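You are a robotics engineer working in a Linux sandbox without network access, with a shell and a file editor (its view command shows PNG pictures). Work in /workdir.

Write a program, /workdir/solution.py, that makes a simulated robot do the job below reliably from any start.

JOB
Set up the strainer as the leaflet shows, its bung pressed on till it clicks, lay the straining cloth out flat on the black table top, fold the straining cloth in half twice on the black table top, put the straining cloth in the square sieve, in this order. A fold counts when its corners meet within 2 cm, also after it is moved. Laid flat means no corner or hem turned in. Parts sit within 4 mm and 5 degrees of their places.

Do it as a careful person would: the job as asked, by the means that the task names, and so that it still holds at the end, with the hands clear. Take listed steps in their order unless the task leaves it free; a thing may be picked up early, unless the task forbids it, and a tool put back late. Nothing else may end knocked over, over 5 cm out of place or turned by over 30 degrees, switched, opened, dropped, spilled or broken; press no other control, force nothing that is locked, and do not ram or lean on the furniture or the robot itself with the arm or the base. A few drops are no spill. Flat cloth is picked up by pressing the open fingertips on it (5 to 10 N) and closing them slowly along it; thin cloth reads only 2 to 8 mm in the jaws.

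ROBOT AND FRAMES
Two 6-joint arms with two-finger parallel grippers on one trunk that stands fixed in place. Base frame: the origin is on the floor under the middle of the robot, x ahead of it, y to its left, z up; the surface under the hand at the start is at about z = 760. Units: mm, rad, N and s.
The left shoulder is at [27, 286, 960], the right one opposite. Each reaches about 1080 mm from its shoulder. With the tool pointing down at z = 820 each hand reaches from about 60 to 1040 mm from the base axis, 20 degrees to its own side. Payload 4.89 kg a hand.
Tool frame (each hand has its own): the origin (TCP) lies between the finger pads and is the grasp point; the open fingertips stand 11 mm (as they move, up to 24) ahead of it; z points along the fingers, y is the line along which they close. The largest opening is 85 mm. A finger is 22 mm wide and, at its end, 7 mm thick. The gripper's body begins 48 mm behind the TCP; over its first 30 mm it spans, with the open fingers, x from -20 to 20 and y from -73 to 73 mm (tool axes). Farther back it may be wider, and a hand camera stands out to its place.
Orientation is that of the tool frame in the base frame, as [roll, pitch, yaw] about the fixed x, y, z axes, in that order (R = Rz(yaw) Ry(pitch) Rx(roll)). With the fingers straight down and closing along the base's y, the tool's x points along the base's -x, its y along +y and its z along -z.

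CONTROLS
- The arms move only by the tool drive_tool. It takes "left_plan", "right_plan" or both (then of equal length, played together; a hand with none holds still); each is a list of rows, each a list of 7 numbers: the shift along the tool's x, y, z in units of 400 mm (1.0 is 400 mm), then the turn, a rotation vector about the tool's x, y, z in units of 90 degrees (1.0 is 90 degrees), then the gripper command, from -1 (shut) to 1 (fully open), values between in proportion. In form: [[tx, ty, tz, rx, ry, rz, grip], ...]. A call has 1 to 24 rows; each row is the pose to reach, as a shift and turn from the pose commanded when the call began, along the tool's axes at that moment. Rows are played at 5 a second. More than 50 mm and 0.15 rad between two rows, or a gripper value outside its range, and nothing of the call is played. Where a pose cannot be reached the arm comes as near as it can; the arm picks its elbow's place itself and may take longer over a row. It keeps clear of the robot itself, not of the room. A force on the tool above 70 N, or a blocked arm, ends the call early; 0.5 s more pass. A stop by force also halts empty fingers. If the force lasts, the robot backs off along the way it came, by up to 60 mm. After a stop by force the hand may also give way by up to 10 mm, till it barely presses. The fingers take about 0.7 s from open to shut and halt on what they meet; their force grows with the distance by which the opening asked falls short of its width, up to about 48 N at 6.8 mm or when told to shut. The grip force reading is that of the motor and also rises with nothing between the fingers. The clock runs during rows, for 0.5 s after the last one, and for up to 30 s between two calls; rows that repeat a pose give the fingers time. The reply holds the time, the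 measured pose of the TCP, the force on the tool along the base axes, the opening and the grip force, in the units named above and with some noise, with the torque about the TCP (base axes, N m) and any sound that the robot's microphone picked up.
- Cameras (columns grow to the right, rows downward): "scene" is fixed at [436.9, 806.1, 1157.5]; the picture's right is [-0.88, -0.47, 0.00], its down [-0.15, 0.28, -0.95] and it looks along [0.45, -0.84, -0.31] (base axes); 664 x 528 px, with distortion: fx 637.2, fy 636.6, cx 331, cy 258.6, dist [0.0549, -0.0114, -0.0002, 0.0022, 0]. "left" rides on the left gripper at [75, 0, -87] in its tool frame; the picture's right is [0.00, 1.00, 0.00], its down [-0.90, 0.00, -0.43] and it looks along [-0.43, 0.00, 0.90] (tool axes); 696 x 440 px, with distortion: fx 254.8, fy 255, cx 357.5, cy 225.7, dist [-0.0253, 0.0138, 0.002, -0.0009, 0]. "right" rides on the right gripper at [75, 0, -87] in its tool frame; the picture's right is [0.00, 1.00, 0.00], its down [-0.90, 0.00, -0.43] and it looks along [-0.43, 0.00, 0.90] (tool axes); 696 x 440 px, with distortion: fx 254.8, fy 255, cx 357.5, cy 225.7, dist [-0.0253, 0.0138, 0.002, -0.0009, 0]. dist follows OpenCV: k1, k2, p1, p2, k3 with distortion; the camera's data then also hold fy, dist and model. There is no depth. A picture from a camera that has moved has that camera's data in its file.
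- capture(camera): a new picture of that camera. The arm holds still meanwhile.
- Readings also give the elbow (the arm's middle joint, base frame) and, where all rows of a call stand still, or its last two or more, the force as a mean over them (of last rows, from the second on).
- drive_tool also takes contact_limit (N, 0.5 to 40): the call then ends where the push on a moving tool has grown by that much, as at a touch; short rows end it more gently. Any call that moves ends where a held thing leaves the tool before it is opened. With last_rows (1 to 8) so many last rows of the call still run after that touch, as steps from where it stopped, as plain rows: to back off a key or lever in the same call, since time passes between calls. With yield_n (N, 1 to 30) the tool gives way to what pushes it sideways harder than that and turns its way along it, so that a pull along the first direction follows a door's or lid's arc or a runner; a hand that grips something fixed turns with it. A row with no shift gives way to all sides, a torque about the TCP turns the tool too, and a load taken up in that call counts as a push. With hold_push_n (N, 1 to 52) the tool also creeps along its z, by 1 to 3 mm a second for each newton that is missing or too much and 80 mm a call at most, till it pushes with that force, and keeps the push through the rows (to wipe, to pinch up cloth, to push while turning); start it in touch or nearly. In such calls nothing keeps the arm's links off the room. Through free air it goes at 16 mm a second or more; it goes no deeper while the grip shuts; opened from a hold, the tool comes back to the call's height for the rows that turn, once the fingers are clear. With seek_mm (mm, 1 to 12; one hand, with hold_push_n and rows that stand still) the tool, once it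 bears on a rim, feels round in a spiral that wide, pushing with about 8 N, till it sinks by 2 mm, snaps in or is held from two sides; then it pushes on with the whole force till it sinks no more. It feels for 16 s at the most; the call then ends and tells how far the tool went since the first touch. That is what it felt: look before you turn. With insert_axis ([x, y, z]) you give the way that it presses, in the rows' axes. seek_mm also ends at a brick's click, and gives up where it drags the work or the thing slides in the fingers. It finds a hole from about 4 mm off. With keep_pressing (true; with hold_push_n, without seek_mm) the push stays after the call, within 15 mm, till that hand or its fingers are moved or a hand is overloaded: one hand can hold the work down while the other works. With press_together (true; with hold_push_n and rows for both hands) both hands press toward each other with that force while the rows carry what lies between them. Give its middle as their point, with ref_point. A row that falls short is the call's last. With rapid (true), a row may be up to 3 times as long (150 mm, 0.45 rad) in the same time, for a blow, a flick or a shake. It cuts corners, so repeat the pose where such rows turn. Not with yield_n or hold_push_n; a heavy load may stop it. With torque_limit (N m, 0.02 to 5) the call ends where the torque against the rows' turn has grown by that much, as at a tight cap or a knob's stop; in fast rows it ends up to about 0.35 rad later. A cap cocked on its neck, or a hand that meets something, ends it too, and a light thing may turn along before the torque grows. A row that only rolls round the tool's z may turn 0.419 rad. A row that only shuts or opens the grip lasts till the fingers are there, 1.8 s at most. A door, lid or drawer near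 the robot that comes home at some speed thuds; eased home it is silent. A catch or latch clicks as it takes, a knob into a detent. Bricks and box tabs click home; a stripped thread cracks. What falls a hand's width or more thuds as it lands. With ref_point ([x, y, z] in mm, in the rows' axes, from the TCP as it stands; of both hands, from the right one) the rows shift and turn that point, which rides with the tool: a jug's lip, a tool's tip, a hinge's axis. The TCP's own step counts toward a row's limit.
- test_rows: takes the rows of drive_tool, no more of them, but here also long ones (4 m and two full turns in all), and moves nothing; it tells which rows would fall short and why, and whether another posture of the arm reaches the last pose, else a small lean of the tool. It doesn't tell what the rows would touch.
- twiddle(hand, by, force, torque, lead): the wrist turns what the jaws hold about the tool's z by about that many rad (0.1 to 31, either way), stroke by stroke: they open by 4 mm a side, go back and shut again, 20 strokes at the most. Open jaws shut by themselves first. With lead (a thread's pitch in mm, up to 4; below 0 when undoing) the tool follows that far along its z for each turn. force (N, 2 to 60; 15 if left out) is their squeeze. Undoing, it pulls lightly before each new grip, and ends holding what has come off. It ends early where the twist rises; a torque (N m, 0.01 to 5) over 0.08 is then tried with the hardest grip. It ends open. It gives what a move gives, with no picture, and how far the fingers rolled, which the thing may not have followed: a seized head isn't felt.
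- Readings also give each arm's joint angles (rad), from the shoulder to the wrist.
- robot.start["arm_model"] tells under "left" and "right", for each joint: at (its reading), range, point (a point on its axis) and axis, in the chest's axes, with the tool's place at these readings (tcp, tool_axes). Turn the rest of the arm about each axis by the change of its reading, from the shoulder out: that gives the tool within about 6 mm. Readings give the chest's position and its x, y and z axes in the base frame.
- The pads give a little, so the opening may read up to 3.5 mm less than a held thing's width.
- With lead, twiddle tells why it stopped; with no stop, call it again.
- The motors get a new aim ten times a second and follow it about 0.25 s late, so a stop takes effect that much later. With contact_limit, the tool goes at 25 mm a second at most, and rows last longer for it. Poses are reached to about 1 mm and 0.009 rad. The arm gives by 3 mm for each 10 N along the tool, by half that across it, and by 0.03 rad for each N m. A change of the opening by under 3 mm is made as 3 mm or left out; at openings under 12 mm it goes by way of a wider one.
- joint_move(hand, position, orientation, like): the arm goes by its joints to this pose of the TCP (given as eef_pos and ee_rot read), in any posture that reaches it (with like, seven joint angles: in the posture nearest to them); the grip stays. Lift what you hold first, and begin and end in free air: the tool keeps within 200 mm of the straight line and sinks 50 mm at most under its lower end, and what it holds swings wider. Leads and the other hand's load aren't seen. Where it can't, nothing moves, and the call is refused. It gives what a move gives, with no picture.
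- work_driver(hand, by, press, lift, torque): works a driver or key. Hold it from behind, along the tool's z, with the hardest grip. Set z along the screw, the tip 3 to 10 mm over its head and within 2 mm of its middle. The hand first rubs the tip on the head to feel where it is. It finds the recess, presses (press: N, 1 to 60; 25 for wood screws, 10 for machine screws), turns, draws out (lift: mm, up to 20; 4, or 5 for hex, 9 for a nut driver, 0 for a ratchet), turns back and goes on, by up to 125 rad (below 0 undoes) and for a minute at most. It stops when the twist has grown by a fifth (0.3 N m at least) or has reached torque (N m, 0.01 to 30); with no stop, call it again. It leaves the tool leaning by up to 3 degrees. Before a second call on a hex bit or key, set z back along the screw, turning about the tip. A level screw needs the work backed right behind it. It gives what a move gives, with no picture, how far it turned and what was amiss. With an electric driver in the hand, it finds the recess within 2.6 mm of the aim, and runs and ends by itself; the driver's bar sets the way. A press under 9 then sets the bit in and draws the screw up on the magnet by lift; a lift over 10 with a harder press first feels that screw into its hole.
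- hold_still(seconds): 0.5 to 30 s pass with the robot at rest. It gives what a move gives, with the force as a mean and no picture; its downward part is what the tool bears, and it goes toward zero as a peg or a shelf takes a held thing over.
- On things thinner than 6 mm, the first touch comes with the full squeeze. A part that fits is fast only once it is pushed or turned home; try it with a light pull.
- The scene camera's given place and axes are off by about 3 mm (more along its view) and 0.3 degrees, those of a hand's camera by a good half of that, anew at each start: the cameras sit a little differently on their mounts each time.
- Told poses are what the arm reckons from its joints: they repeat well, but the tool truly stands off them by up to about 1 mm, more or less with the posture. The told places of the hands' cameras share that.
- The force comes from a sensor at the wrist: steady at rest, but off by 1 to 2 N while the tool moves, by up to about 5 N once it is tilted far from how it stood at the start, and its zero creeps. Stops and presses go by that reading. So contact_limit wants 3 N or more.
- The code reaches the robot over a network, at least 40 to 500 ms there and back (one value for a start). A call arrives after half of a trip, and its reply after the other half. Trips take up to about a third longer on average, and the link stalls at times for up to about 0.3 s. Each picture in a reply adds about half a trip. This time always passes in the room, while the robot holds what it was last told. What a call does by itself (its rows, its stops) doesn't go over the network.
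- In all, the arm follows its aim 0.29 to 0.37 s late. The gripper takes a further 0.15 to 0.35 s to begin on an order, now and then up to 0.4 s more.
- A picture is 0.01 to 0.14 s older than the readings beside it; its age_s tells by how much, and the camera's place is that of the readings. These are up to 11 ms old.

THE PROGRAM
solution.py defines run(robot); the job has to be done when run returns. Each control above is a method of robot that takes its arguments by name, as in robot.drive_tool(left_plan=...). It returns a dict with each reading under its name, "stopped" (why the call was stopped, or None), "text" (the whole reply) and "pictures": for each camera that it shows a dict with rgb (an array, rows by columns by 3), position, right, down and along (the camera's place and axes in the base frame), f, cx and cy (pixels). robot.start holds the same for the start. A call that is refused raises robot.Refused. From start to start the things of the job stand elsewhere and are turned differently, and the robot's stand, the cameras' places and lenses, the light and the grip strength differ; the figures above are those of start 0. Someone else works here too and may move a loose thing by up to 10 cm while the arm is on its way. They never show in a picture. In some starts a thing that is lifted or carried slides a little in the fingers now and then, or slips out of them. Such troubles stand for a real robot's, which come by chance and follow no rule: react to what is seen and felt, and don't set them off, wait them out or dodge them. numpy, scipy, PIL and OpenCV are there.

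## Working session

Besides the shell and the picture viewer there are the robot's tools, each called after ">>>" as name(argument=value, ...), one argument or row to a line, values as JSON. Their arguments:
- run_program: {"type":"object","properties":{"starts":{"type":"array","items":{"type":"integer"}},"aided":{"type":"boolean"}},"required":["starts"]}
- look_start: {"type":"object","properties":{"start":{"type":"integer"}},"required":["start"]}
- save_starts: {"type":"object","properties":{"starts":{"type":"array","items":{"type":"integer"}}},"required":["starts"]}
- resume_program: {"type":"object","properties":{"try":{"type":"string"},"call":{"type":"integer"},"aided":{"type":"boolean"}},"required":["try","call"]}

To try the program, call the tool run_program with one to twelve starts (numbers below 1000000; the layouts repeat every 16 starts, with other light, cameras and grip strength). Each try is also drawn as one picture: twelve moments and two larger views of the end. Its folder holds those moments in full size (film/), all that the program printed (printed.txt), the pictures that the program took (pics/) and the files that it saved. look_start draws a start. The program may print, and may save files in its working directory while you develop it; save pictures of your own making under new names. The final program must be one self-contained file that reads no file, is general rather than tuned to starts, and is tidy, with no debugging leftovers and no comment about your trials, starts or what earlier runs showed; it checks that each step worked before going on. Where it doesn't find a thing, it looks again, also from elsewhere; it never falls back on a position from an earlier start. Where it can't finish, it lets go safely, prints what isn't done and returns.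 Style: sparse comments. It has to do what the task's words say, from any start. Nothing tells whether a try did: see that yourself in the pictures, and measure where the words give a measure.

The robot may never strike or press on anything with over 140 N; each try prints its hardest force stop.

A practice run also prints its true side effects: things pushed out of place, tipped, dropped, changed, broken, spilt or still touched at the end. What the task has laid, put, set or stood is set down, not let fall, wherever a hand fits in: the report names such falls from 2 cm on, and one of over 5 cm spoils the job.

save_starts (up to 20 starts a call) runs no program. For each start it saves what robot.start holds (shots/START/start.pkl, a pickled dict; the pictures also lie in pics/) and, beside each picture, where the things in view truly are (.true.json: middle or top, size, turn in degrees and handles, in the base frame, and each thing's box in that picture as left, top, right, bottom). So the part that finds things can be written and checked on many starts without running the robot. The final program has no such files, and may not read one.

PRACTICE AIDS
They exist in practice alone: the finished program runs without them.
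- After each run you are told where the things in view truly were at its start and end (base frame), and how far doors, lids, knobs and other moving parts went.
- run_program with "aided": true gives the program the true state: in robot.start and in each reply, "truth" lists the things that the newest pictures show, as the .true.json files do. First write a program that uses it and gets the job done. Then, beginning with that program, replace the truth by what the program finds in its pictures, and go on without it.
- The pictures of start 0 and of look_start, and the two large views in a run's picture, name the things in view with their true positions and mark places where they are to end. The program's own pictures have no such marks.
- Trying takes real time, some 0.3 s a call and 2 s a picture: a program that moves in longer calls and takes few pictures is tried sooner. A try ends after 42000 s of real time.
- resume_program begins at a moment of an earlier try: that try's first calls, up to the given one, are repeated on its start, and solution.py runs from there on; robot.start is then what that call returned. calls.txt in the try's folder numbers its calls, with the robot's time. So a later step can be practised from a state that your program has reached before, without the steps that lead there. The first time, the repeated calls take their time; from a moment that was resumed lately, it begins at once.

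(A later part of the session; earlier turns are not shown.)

```bash
cd /workdir; python3 -c "
import json
for s in [8,9,10,15]:
    for c in ['scene','left','right']:
        d=json.load(open(f'shots/{s}/pics/000_{c}.true.json'))
        for t in d['things']:
            if t['name'] not in ('straining pan','support bar','square sieve','drain bung','straining cloth','black table top','sieve board'): print(s,c,t)
import cv2,numpy as np
ims=[cv2.imread(f'shots/{i}/pics/000_{c}.png') for i in [2,8,9] for c in ['right','left']]
cv2.imwrite('tmp/h.png',np.vstack([np.hstack(ims[i:i+2]) for i in (0,2,4)]))
"
```

```text
8 scene {'name': 'aluminium guide bar', 'centre': [650.0, 630.0, 769.0], 'size': [600.0, 18.0, 18.0], 'yaw': -2.0, 'tilt': 0, 'foot_top_z': [760.0, 778.0], 'box': [96, 114, 305, 171]}
8 scene {'name': 'strainer leaflet', 'centre': [927.0, 86.0, 893.0], 'size': [420.0, 193.0, 265.0], 'yaw': -89.0, 'tilt': 0, 'foot_top_z': [760.0, 1025.0], 'box': [337, 48, 546, 239]}
8 left {'name': 'aluminium guide bar', 'centre': [650.0, 630.0, 769.0], 'size': [600.0, 18.0, 18.0], 'yaw': -2.0, 'tilt': 0, 'foot_top_z': [760.0, 778.0], 'box': [506, -4, 652, 313]}
8 left {'name': 'strainer leaflet', 'centre': [927.0, 86.0, 893.0], 'size': [420.0, 193.0, 265.0], 'yaw': -89.0, 'tilt': 0, 'foot_top_z': [760.0, 1025.0], 'box': [-22, 245, 324, 467]}
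8 right {'name': 'aluminium guide bar', 'centre': [650.0, 630.0, 769.0], 'size': [600.0, 18.0, 18.0], 'yaw': -2.0, 'tilt': 0, 'foot_top_z': [760.0, 778.0], 'box': [673, 281, 724, 345]}
8 right {'name': 'strainer leaflet', 'centre': [927.0, 86.0, 893.0], 'size': [420.0, 193.0, 265.0], 'yaw': -89.0, 'tilt': 0, 'foot_top_z': [760.0, 1025.0], 'box': [342, 294, 580, 455]}
9 scene {'name': 'aluminium guide bar', 'centre': [650.0, 580.0, 769.0], 'size': [600.0, 18.0, 18.0], 'yaw': -2.0, 'tilt': 0, 'foot_top_z': [760.0, 778.0], 'box': [-18, 395, 222, 534]}
9 scene {'name': 'strainer leaflet', 'centre': [916.0, -45.0, 893.0], 'size': [420.0, 193.0, 265.0], 'yaw': -89.0, 'tilt': 0, 'foot_top_z': [760.0, 1025.0], 'box': [178, 135, 382, 319]}
9 left {'name': 'aluminium guide bar', 'centre': [650.0, 580.0, 769.0], 'size': [600.0, 18.0, 18.0], 'yaw': -2.0, 'tilt': 0, 'foot_top_z': [760.0, 778.0], 'box': [480, -1, 591, 288]}
9 left {'name': 'strainer leaflet', 'centre': [916.0, -45.0, 893.0], 'size': [420.0, 193.0, 265.0], 'yaw': -89.0, 'tilt': 0, 'foot_top_z': [760.0, 1025.0], 'box': [-22, 285, 263, 467]}
9 right {'name': 'aluminium guide bar', 'centre': [650.0, 580.0, 769.0], 'size': [600.0, 18.0, 18.0], 'yaw': -2.0, 'tilt': 0, 'foot_top_z': [760.0, 778.0]}
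9 right {'name': 'strainer leaflet', 'centre': [916.0, -45.0, 893.0], 'size': [420.0, 193.0, 265.0], 'yaw': -89.0, 'tilt': 0, 'foot_top_z': [760.0, 1025.0], 'box': [354, 267, 715, 464]}
10 scene {'name': 'aluminium guide bar', 'centre': [650.0, 630.0, 769.0], 'size': [600.0, 18.0, 18.0], 'yaw': -2.0, 'tilt': 0, 'foot_top_z': [760.0, 778.0]}
10 scene {'name': 'strainer leaflet', 'centre': [868.0, 82.0, 893.0], 'size': [420.0, 193.0, 265.0], 'yaw': -94.0, 'tilt': 0, 'foot_top_z': [760.0, 1025.0], 'box': [43, 140, 320, 353]}
10 left {'name': 'aluminium guide bar', 'centre': [650.0, 630.0, 769.0], 'size': [600.0, 18.0, 18.0], 'yaw': -2.0, 'tilt': 0, 'foot_top_z': [760.0, 778.0], 'box': [500, -3, 640, 320]}
10 left {'name': 'strainer leaflet', 'centre': [868.0, 82.0, 893.0], 'size': [420.0, 193.0, 265.0], 'yaw': -94.0, 'tilt': 0, 'foot_top_z': [760.0, 1025.0], 'box': [-22, 290, 322, 467]}
10 right {'name': 'aluminium guide bar', 'centre': [650.0, 630.0, 769.0], 'size': [600.0, 18.0, 18.0], 'yaw': -2.0, 'tilt': 0, 'foot_top_z': [760.0, 778.0]}
10 right {'name': 'strainer leaflet', 'centre': [868.0, 82.0, 893.0], 'size': [420.0, 193.0, 265.0], 'yaw': -94.0, 'tilt': 0, 'foot_top_z': [760.0, 1025.0], 'box': [419, 226, 734, 466]}
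15 scene {'name': 'aluminium guide bar', 'centre': [650.0, 630.0, 769.0], 'size': [600.0, 18.0, 18.0], 'yaw': -2.0, 'tilt': 0, 'foot_top_z': [760.0, 778.0], 'box': [-18, 515, 20, 534]}
15 scene {'name': 'strainer leaflet', 'centre': [920.0, 94.0, 893.0], 'size': [420.0, 193.0, 265.0], 'yaw': -92.0, 'tilt': 0, 'foot_top_z': [760.0, 1025.0], 'box': [55, 144, 311, 361]}
15 left {'name': 'aluminium guide bar', 'centre': [650.0, 630.0, 769.0], 'size': [600.0, 18.0, 18.0], 'yaw': -2.0, 'tilt': 0, 'foot_top_z': [760.0, 778.0], 'box': [516, -6, 685, 330]}
15 left {'name': 'strainer leaflet', 'centre': [920.0, 94.0, 893.0], 'size': [420.0, 193.0, 265.0], 'yaw': -92.0, 'tilt': 0, 'foot_top_z': [760.0, 1025.0], 'box': [-22, 284, 342, 467]}
15 right {'name': 'aluminium guide bar', 'centre': [650.0, 630.0, 769.0], 'size': [600.0, 18.0, 18.0], 'yaw': -2.0, 'tilt': 0, 'foot_top_z': [760.0, 778.0], 'box': [701, 332, 725, 364]}
15 right {'name': 'strainer leaflet', 'centre': [920.0, 94.0, 893.0], 'size': [420.0, 193.0, 265.0], 'yaw': -92.0, 'tilt': 0, 'foot_top_z': [760.0, 1025.0], 'box': [356, 306, 637, 458]}
```

View /workdir/tmp/h.png

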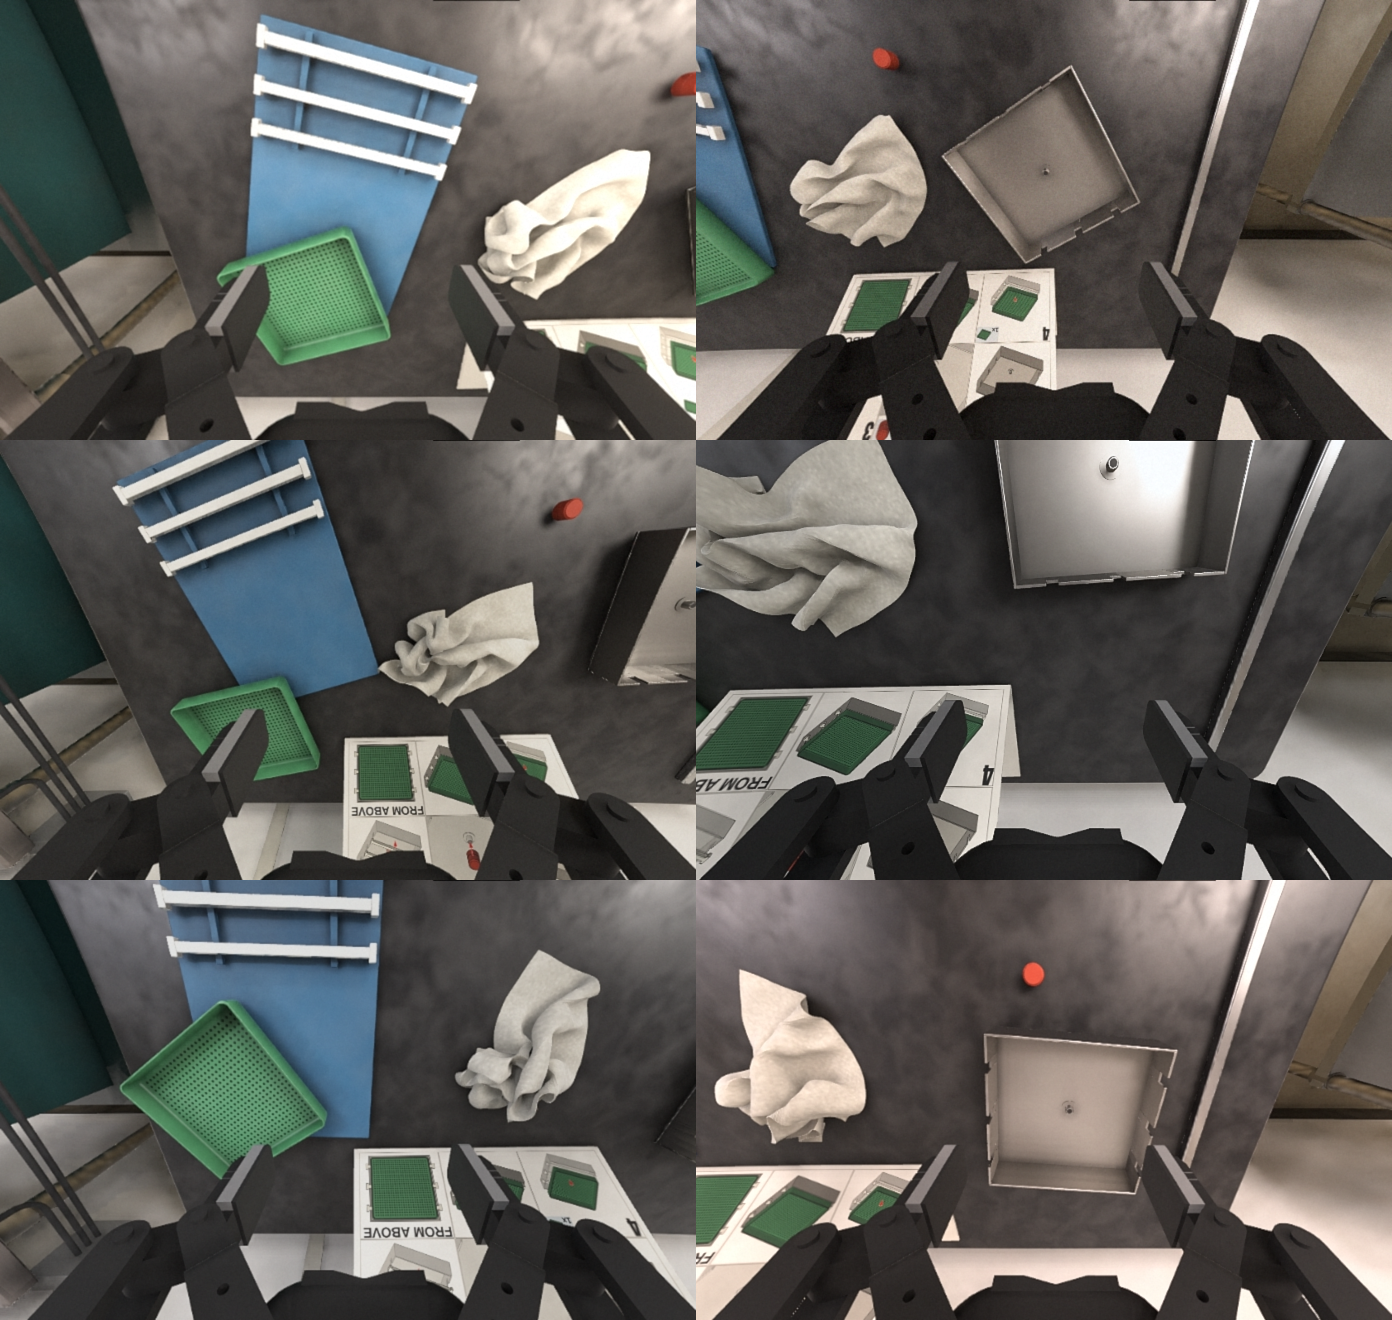

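```bash
mkdir -p /workdir/dev && cd /workdir
cat > dev/base0.py <<'EOF'
import numpy as np, cv2, pickle, time
from scipy.spatial.transform import Rotation as Rot

TABLE = 760.0
HANDS = ("left", "right")

def rz(a):
    c, s = np.cos(a), np.sin(a)
    return np.array([[c, -s, 0], [s, c, 0], [0, 0, 1.0]])

def down(heading=0.0, lean=0.0, roll=0.0):
    return rz(heading) @ Rot.from_euler("x", roll).as_matrix() @ Rot.from_euler("y", -lean).as_matrix() @ np.diag([-1.0, 1, -1])

class Bot:
    def __init__(self, robot):
        self.robot = robot
        self.last = robot.start
        self.grip = {h: (85.0 if robot.start[h + "_gripper_width"] > 83 else (0.0 if robot.start[h + "_grasp_force"] > 15 else robot.start[h + "_gripper_width"])) for h in HANDS}
        self.n = 0

    def pos(self, h):
        return np.array(self.last[h + "_eef_pos"], float)

    def rot(self, h):
        return Rot.from_euler("xyz", self.last[h + "_ee_rot"]).as_matrix()

    def force(self, h):
        return np.array(self.last[h + "_ft_force"], float)

    def width(self, h):
        return self.last[h + "_gripper_width"]

    def play(self, paths, **kw):
        n = max(len(p) for p in paths.values())
        for i in range(0, n, 24):
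            plans = {}
            for h, path in paths.items():
                p0, R0 = self.pos(h), self.rot(h)
                rows = []
                for k in range(i, min(i + 24, n)):
                    p, R, g = path[min(k, len(path) - 1)]
                    rows.append([*(R0.T @ (p - p0) / 400), *(Rot.from_matrix(R0.T @ R).as_rotvec() / (np.pi / 2)), g / 42.5 - 1])
                    self.grip[h] = g
                plans[h + "_plan"] = [[float(v) for v in r] for r in rows]
            self.last = self.robot.drive_tool(**plans, **kw)
            if self.last["stopped"]:
                print("stopped:", self.last["stopped"])
                break
        return self.last

    def path(self, h, ways, step=40.0, turn=0.12):
        p0, R0, g0 = self.pos(h), self.rot(h), self.grip[h]
        out = []
        for w in ways:
            p = p0 if w[0] is None else np.array(w[0], float)
            R = R0 if len(w) < 2 or w[1] is None else w[1]
            g = g0 if len(w) < 3 or w[2] is None else w[2]
            v = Rot.from_matrix(R0.T @ R).as_rotvec()
            n = int(max(1, np.ceil(np.linalg.norm(p - p0) / step), np.ceil(np.linalg.norm(v) / turn)))
            for k in range(1, n + 1):
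                out.append((p0 + (p - p0) * k / n, R0 @ Rot.from_rotvec(v * k / n).as_matrix(), g))
            p0, R0, g0 = p, R, g
        return out

    def go(self, h, p=None, R=None, g=None, step=40.0, **kw):
        return self.play({h: self.path(h, [(p, R, g)], step)}, **kw)

    def snap(self, cam, name=None):
        r = self.robot.capture(camera=cam)
        pic = r["pictures"][cam]
        self.n += 1
        pickle.dump((pic, {k: v for k, v in r.items() if k != "pictures"}), open(f"p_{self.n:02d}_{name or cam}.pkl", "wb"))
        return pic

    def aim(self, h, target, dist, R):
        """Puts the camera so that target lies on its axis (a little above the centre)."""
        d = R @ np.array([-0.30, 0, 0.954])
        return np.array(target, float) - d * dist - R @ np.array([75, 0, -87.0])

def things(r, name):
    return [t for t in r["truth"] if t["name"] == name]
EOF
cat dev/base0.py > solution.py; cat >> solution.py <<'EOF'

def run(robot):
    b = Bot(robot)
    print(type(robot.start["truth"]), robot.start.keys())
    T = robot.start
    pan = things(T, "straining pan")[0]
    bars = things(T, "support bar")
    sieve = [t for t in things(T, "square sieve") if "centre" in t][0]
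    bung = things(T, "drain bung")[0]
    pc = np.array(pan["centre"]); py = np.radians(pan["yaw"])
    t0 = time.time()
    r = b.go("left", b.aim("left", pc, 290, down(0)), down(0))
    print(r.keys(), r["pictures"].keys(), r["text"], time.time() - t0)
    b.snap("left", "pan0")
    for hd in (1.57, -1.57):
        b.go("left", b.aim("left", pc, 250, down(hd)), down(hd)); b.snap("left", "pan")
    b.go("left", b.aim("left", pc + [-110, 0, 10], 190, down(0, 0.6)), down(0, 0.6)); b.snap("left", "panside")
    b.go("left", b.aim("left", pc + [-20, 0, -25], 160, down(0, 0)), down(0, 0)); b.snap("left", "nipple")
    b.go("left", b.pos("left") + [0, 0, 150], down(0, 0))
    b.go("left", b.aim("left", bung["centre"], 160, down(0, 0.4)), down(0, 0.4)); b.snap("left", "bung")
    b.go("left", b.aim("left", [1000, 0, 920], 300, down(0, 0.75)), down(0, 0.75)); b.snap("left", "leaflet")
    b.go("left", [600, 300, 1050], down(0))
    bc = np.array(bars[1]["centre"])
    b.go("right", b.aim("right", bc, 200, down(0)), down(0)); b.snap("right", "bars")
    b.go("right", b.aim("right", bc + [-46, 110, 0], 160, down(0, 0.6)), down(0, 0.6)); b.snap("right", "barside")
    b.go("right", b.pos("right") + [0, 0, 100], down(0))
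    b.go("right", b.aim("right", sieve["centre"], 260, down(0)), down(0)); b.snap("right", "sieve")
    b.go("right", b.aim("right", sieve["centre"], 260, down(0, 0.7)), down(0, 0.7)); b.snap("right", "sieveside")
    print(b.last["text"])
EOF
```

```text
(no output)
```

>>> run_program(
  starts=[0],
  aided=true,
)

```text
start 0: the program ran to its end; ended at 45 s after 26 calls; force stops 0; side effects: none; picture: runs/002_start0/film.png
truly, at the start (base frame, mm): straining pan middle [820.0, 320.0, 790.0], turned 2.0 degrees; support bar middle [642.0, -408.0, 781.0], turned -94.0 degrees; support bar middle [688.0, -412.0, 781.0], turned -94.0 degrees; support bar middle [734.0, -415.0, 781.0], turned -94.0 degrees; square sieve middle [981.0, -441.0, 786.0], turned -36.0 degrees; drain bung middle [611.0, 17.0, 772.0], turned -37.0 degrees; straining cloth middle [704.0, -49.0, 781.0], its own corners [[677.0, -96.0, 761.0], [776.0, -86.0, 761.0], [753.0, -32.0, 826.0], [560.0, -20.0, 761.0]], 21% lying open; black table top top [775.0, 0.0, 760.0], turned 0.0 degrees; square sieve top [981.0, -441.0, 772.0], turned -36.0 degrees; sieve board middle [809.0, -421.0, 768.0], turned -94.0 degrees
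truly, at the end (base frame, mm): straining pan middle [820.0, 320.0, 790.0], turned 2.0 degrees; support bar middle [642.0, -408.0, 781.0], turned -94.0 degrees; support bar middle [688.0, -412.0, 781.0], turned -94.0 degrees; support bar middle [734.0, -415.0, 781.0], turned -94.0 degrees; square sieve middle [981.0, -441.0, 786.0], turned -36.0 degrees; drain bung middle [611.0, 17.0, 772.0], turned -37.0 degrees; straining cloth middle [704.0, -49.0, 781.0], its own corners [[677.0, -96.0, 761.0], [776.0, -86.0, 761.0], [753.0, -32.0, 826.0], [560.0, -20.0, 761.0]], 21% lying open; black table top top [775.0, 0.0, 760.0], turned 0.0 degrees; square sieve top [981.0, -441.0, 772.0], turned -36.0 degrees; sieve board middle [809.0, -421.0, 768.0], turned -94.0 degrees; aluminium guide bar middle [800.0, 530.0, 769.0], turned -2.0 degrees
<class 'list'> dict_keys(['stopped', 'text', 'time', 'left_eef_pos', 'left_ee_rot', 'left_ft_force', 'left_wrist_torque', 'left_gripper_width', 'left_grasp_force', 'left_joint angles', 'left_elbow', 'right_eef_pos', 'right_ee_rot', 'right_ft_force', 'right_wrist_torque', 'right_gripper_width', 'right_grasp_force', 'right_joint angles', 'right_elbow', 'chest position', 'chest axes', 'truth', 'pictures', 'arm_model'])
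dict_keys(['stopped', 'text', 'time', 'left_eef_pos', 'left_ee_rot', 'left_ft_force', 'left_wrist_torque', 'left_gripper_width', 'left_grasp_force', 'left_joint angles', 'left_elbow', 'right_eef_pos', 'right_ee_rot', 'right_ft_force', 'right_wrist_torque', 'right_gripper_width', 'right_grasp_force', 'right_joint angles', 'right_elbow', "left joints allow a turn about the tool's z of", 'chest position', 'chest axes', 'truth', 'pictures']) dict_keys([]) time: 2.4
left_eef_pos: [807.6, 320.2, 979.8]
left_ee_rot: [-3.14, -0.002, -3.142]
left_ft_force: [-0.5, 0.5, -0.3]
left_wrist_torque: [-0.07, -0.09, 0.0]
left_gripper_width: 85.2
left_grasp_force: 0.1
left_joint angles: [-0.047, 0.653, 0.0, 1.114, 1.763, 1.569, -0.045]
left_elbow: [317.9, 425.2, 1298.1]
right_eef_pos: [646.0, -245.0, 1011.9]
right_ee_rot: [-3.142, 0.0, -3.142]
right_ft_force: [0.1, 0.1, 0.0]
right_wrist_torque: [-0.03, 0.01, -0.01]
right_gripper_width: 85.2
right_grasp_force: 0.0
right_joint angles: [0.07, 0.29, 0.0, 1.573, 1.864, 1.573, 0.07]
right_elbow: [181.0, -405.0, 1367.2]
left joints allow a turn about the tool's z of: [2.967, -2.967]
chest position: [-0.0, -0.1, 960.0]
chest axes: [[1.0, 0.0, 0.0], [0.0, 1.0, 0.0001], [0.0, -0.0001, 1.0]] 1.564056158065796
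time: 44.3
left_eef_pos: [601.5, 300.5, 1049.1]
left_ee_rot: [3.136, 0.005, 3.136]
left_ft_force: [-0.3, 0.1, -0.3]
left_wrist_torque: [-0.01, -0.05, 0.01]
left_gripper_width: 85.2
left_grasp_force: 0.0
left_joint angles: [-0.024, 0.131, 0.0, 1.674, 1.81, 1.576, -0.03]
left_elbow: [115.8, 414.0, 1380.9]
right_eef_pos: [875.4, -441.3, 907.3]
right_ee_rot: [-3.14, 0.701, 3.138]
right_ft_force: [1.1, 1.2, 0.4]
right_wrist_torque: [-0.13, 0.19, -0.17]
right_gripper_width: 85.2
right_grasp_force: 0.1
right_joint angles: [-0.236, 0.696, 0.0, 1.59, 2.978, 1.422, -0.178]
right_elbow: [326.8, -476.9, 1286.0]
right joints allow a turn about the tool's z of: [3.142, -2.793]
chest position: [-0.0, -0.2, 960.0]
chest axes: [[1.0, -0.0001, 0.0], [0.0001, 1.0, 0.0001], [0.0, -0.0001, 1.0]]
```

```bash
cd /workdir; ls . runs/002_start0 runs/002_start0/*/ | head -90; cat runs/002_start0/calls.txt | head -8 | cut -c1-200
cat > dev/mont.py <<'EOF'
import sys,cv2,numpy as np
def mont(files,out,cols=2,scale=1.0,label=True):
    ims=[]
    for f in files:
        im=cv2.imread(f) if isinstance(f,str) else f.copy()
        im=cv2.resize(im,None,fx=scale,fy=scale,interpolation=cv2.INTER_AREA if scale<1 else cv2.INTER_CUBIC)
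        if label and isinstance(f,str): cv2.putText(im,f.split('/')[-1][:-4],(3,14),0,0.5,(0,255,255),1)
        ims.append(im)
    H=max(i.shape[0] for i in ims);W=max(i.shape[1] for i in ims)
    rows=(len(ims)+cols-1)//cols
    M=np.zeros((rows*H,cols*W,3),np.uint8)
    for k,i in enumerate(ims): M[k//cols*H:k//cols*H+i.shape[0],k%cols*W:k%cols*W+i.shape[1]]=i
    cv2.imwrite(out,M)
if __name__=='__main__':
    mont(sys.argv[4:],sys.argv[1],int(sys.argv[2]),float(sys.argv[3]))
EOF
ls runs/002_start0/pics/*.png
```

```text
.:
dev
pics
runs
shots
solution.py
start0
tmp

runs/002_start0:
calls.txt
film
film.png
p_01_pan0.pkl
p_02_pan.pkl
p_03_pan.pkl
p_04_panside.pkl
p_05_nipple.pkl
p_06_bung.pkl
p_07_leaflet.pkl
p_08_bars.pkl
p_09_barside.pkl
p_10_sieve.pkl
p_11_sieveside.pkl
pics
printed.txt
solution.py

runs/002_start0/film/:
00_0s.png
01_6s.png
02_6s.png
03_12s.png
04_18s.png
05_26s.png
06_26s.png
07_32s.png
08_39s.png
09_44s.png
10_44s.png
11_45s.png

runs/002_start0/pics/:
000_left.json
000_left.png
000_right.json
000_right.png
000_scene.json
000_scene.png
002_left.json
002_left.png
005_left.json
005_left.png
009_left.json
009_left.png
012_left.json
012_left.png
014_left.json
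014_left.png
018_left.json
018_left.png
020_left.json
020_left.png
024_right.json
024_right.png
026_right.json
026_right.png
030_right.json
030_right.png
033_right.json
033_right.png
1 2.4 s drive_tool
2 2.6 s capture
3 6.4 s drive_tool
4 6.7 s capture
5 12.5 s drive_tool
6 14.0 s drive_tool
7 14.2 s capture
8 18.1 s drive_tool
runs/002_start0/pics/000_left.png
runs/002_start0/pics/000_right.png
runs/002_start0/pics/000_scene.png
runs/002_start0/pics/002_left.png
runs/002_start0/pics/005_left.png
runs/002_start0/pics/009_left.png
runs/002_start0/pics/012_left.png
runs/002_start0/pics/014_left.png
runs/002_start0/pics/018_left.png
runs/002_start0/pics/020_left.png
runs/002_start0/pics/024_right.png
runs/002_start0/pics/026_right.png
runs/002_start0/pics/030_right.png
runs/002_start0/pics/033_right.png
```

```bash
cd /workdir; P=runs/002_start0/pics; python3 dev/mont.py tmp/a.png 2 1 $P/002_left.png $P/012_left.png $P/014_left.png $P/018_left.png;  python3 dev/mont.py tmp/b.png 2 1 $P/024_right.png $P/026_right.png $P/030_right.png $P/033_right.png; python3 -c "
import cv2
im=cv2.imread('$P/020_left.png')[::-1,::-1]
cv2.imwrite('tmp/c.png',cv2.resize(im[90:420,120:620],None,fx=2.4,fy=2.4,interpolation=cv2.INTER_CUBIC))"
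```

```text
(no output)
```

View /workdir/tmp/a.png

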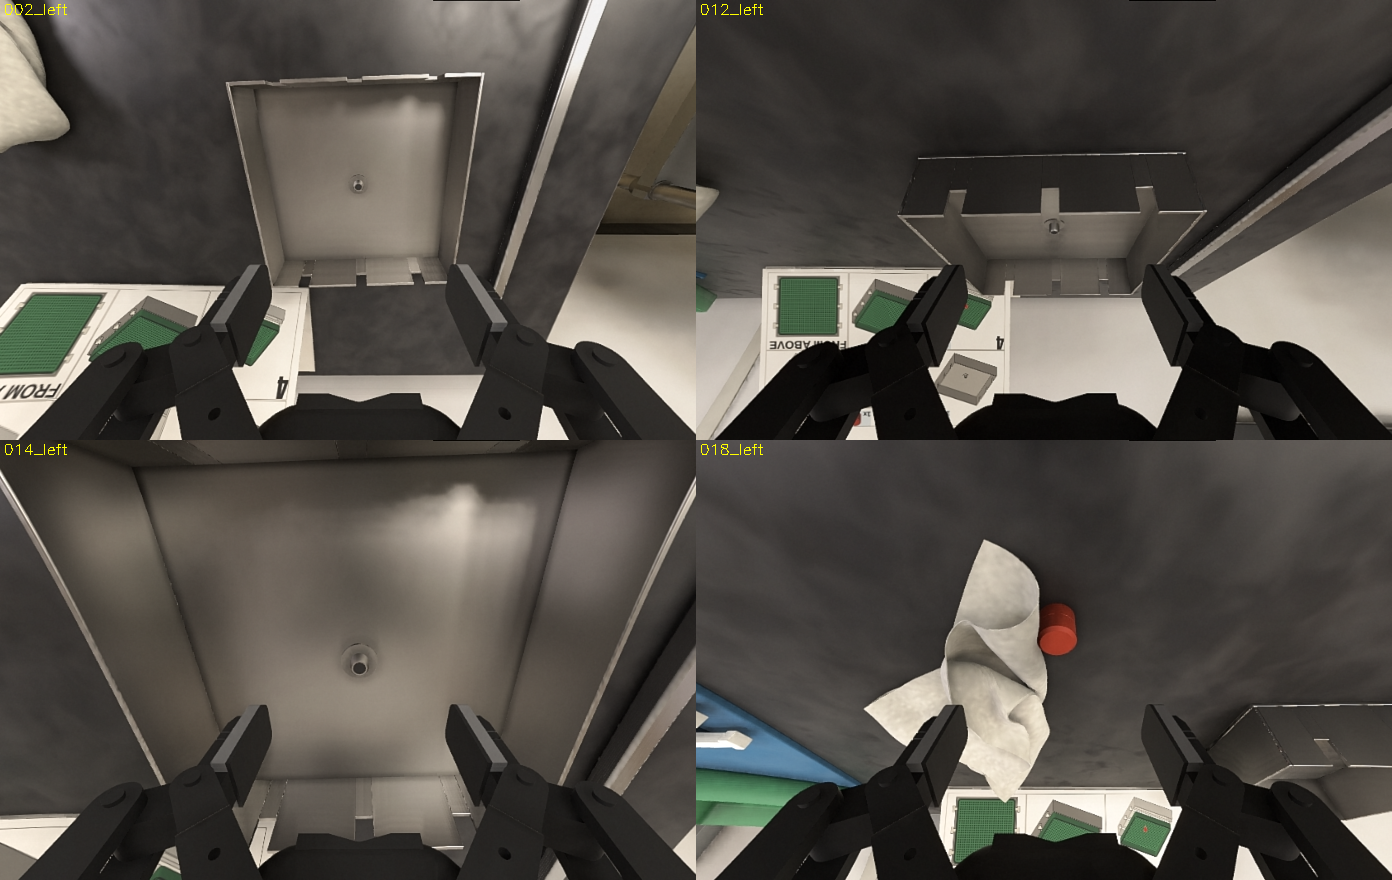

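View /workdir/tmp/b.png

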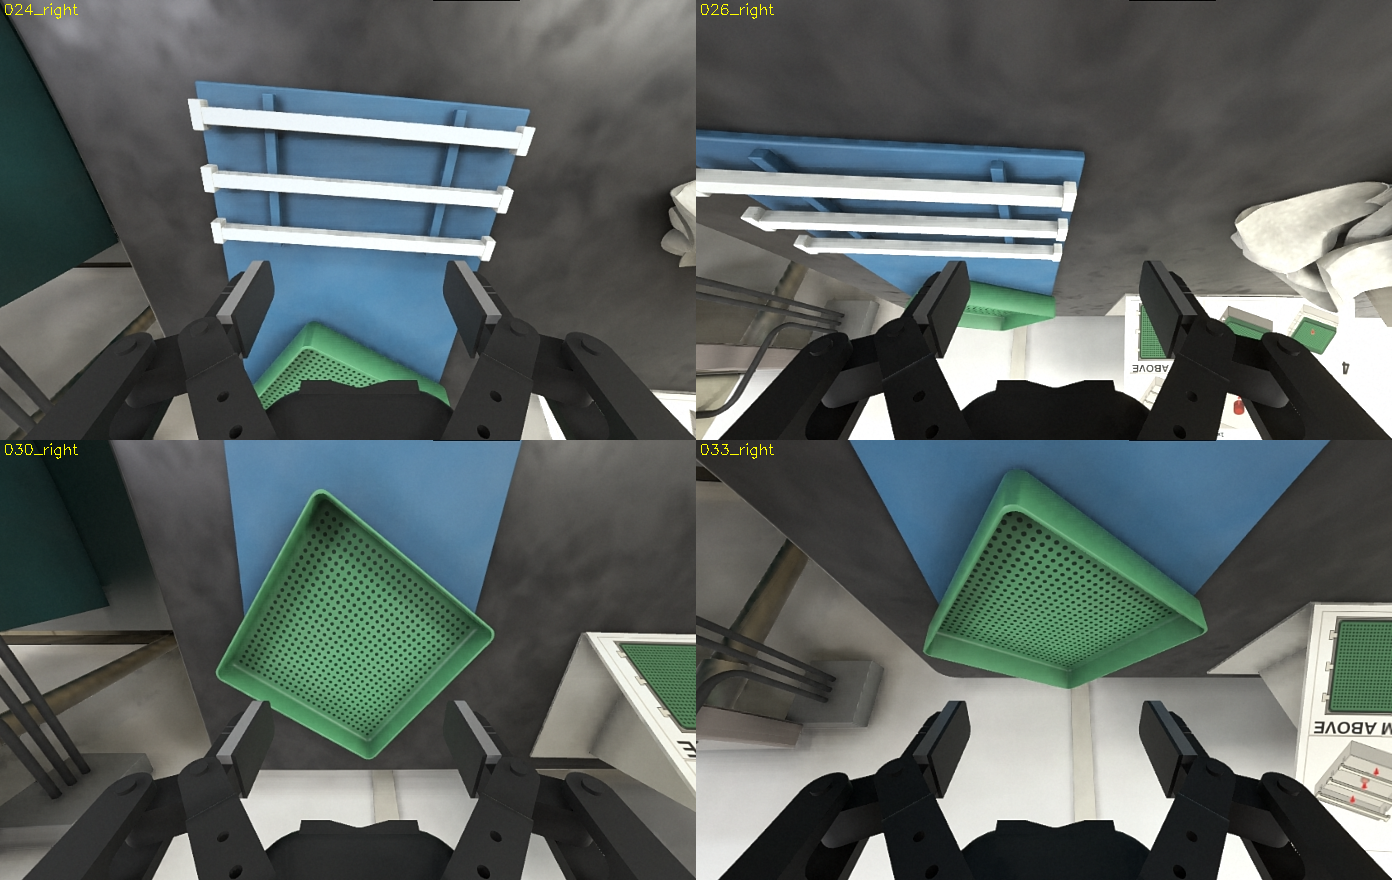

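View /workdir/tmp/c.png

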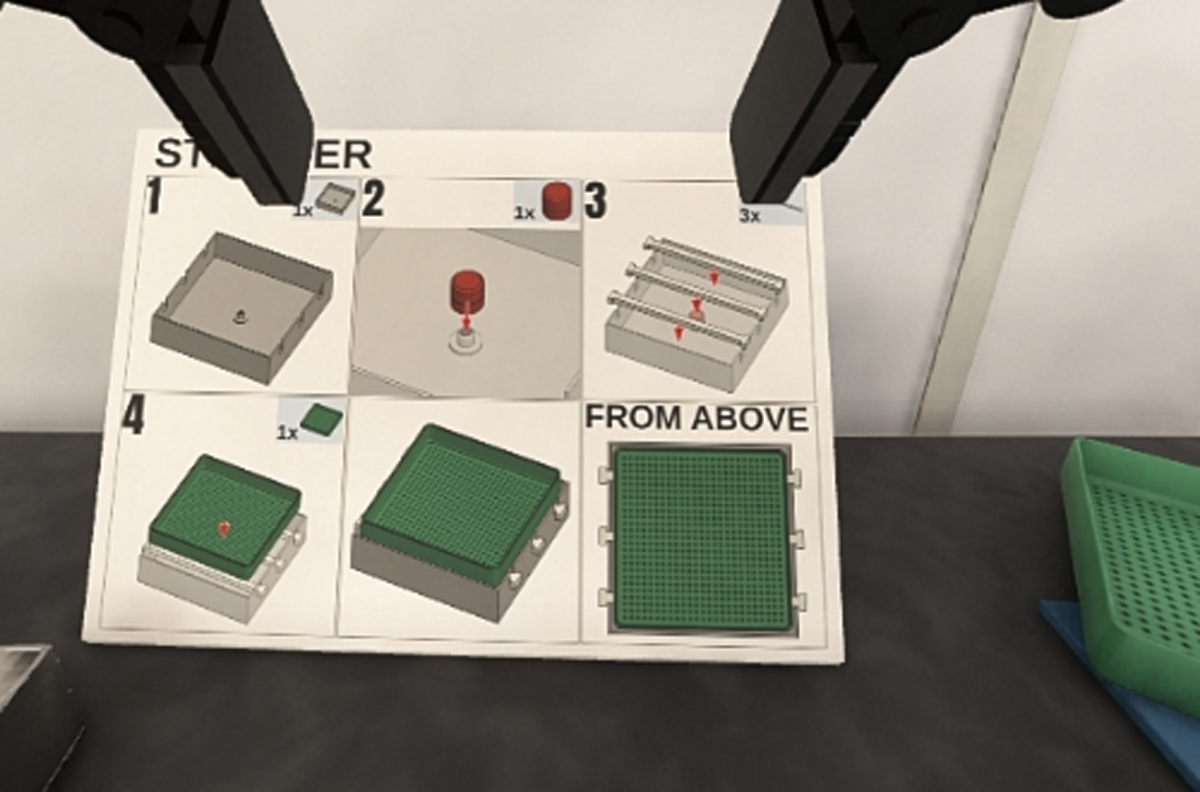

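```bash
cd /workdir; cat > dev/cam0.py <<'EOF'
class View:
    """A picture with its camera."""

    def __init__(self, pic):
        self.rgb = np.ascontiguousarray(pic["rgb"])
        self.pos = np.array(pic["position"], float)
        u, _, vt = np.linalg.svd(np.array([pic["right"], pic["down"], pic["along"]], float))
        self.axes = u @ vt
        self.K = np.array([[pic["f"], 0, pic["cx"]], [0, pic.get("fy", pic["f"]), pic["cy"]], [0, 0, 1.0]])
        self.dist = np.array(pic.get("dist", np.zeros(5)), float)

    def project(self, pts):
        c = (np.asarray(pts, float) - self.pos) @ self.axes.T
        z = np.maximum(c[..., 2], 1e-3)
        x, y = np.clip(c[..., 0] / z, -2.2, 2.2), np.clip(c[..., 1] / z, -2.2, 2.2)
        k1, k2, p1, p2, k3 = self.dist
        r2 = x * x + y * y
        rr = np.minimum(r2, 3.2)
        g = 1 + rr * (k1 + rr * (k2 + rr * k3))
        u = x * g + 2 * p1 * x * y + p2 * (r2 + 2 * x * x)
        v = y * g + p1 * (r2 + 2 * y * y) + 2 * p2 * x * y
        return np.stack([self.K[0, 0] * u + self.K[0, 2], self.K[1, 1] * v + self.K[1, 2]], -1)

    def rays(self, px):
        px = np.asarray(px, float)
        n = cv2.undistortPoints(px.reshape(-1, 1, 2), self.K, self.dist).reshape(-1, 2)
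        d = np.c_[n, np.ones(len(n))] @ self.axes
        return (d / np.linalg.norm(d, axis=1, keepdims=True)).reshape(*px.shape[:-1], 3)

    def on_plane(self, px, z):
        d = self.rays(px)
        return self.pos + d * ((z - self.pos[2]) / np.minimum(d[..., 2:], -1e-3))

    def sample(self, pts, img=None):
        px = self.project(pts).astype(np.float32)
        return cv2.remap(self.rgb if img is None else img, px[..., 0], px[..., 1], cv2.INTER_LINEAR)
EOF
cat > dev/t.py <<'EOF'
import sys,glob,json
sys.path.insert(0,'/workdir/dev')
exec(open('/workdir/dev/base0.py').read()); exec(open('/workdir/dev/cam0.py').read())
from mont import mont
def load(f):
    return View(pickle.load(open(f,'rb'))[0])
def plane(v,o,ex,ey,w,h,s,grid=10):
    o,ex,ey=map(np.array,(o,ex,ey))
    X,Y=np.meshgrid(np.arange(-w,w,1/s),np.arange(-h,h,1/s))
    px=v.project(o+X[...,None]*ex+Y[...,None]*ey).astype(np.float32)
    im=cv2.remap(v.rgb,px[...,0],px[...,1],cv2.INTER_CUBIC)[...,::-1].copy()
    if grid:
        for x in range(-(w//grid)*grid,w,grid):
            for y in range(-(h//grid)*grid,h,grid):
                cv2.circle(im,(int((x+w)*s),int((y+h)*s)),2 if x==0 or y==0 else 1,(0,255,255),-1)
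    return im
EOF
python3 - <<'EOF'
exec(open('/workdir/dev/t.py').read())
D='runs/002_start0/'
R=rz(np.radians(2));c=np.array([820,320,760.])
a=plane(load(D+'p_04_panside.pkl'),c+R@[-110.5,0,30],R[:,1],[0,0,-1],130,40,5)
R2=rz(np.radians(-94))
b=plane(load(D+'p_08_bars.pkl'),[688,-412,787],R2[:,0],R2[:,1],130,25,5)
e=plane(load(D+'p_09_barside.pkl'),np.array([642,-408,781])-R2[:,1]*6,R2[:,0],[0,0,-1],130,20,5)
n1=plane(load(D+'p_05_nipple.pkl'),c+[0,0,2],[0,1,0],[1,0,0],30,30,7)
n2=plane(load(D+'p_05_nipple.pkl'),c+[0,0,10],[0,1,0],[0,0,-1],30,30,7)
n3=plane(load(D+'p_06_bung.pkl'),[611,17,770],[0,1,0],[0,0,-1],30,30,7)
n=np.hstack([n1,n2,n3]);n=np.pad(n,((0,0),(0,1300-n.shape[1]),(0,0)))
cv2.imwrite('tmp/a.png',np.vstack([a,b,e,n]))
ims=[plane(load(f),c+[0,0,60],R[:,1],R[:,0],125,125,2.6) for f in sorted(glob.glob(D+'p_0[123]*'))]
R3=rz(np.radians(-36))
ims.append(plane(load(D+'p_10_sieve.pkl'),[981,-441,804],R3[:,1],R3[:,0],125,125,2.6))
mont(ims,'tmp/b.png')
EOF
```

```text
(no output)
```

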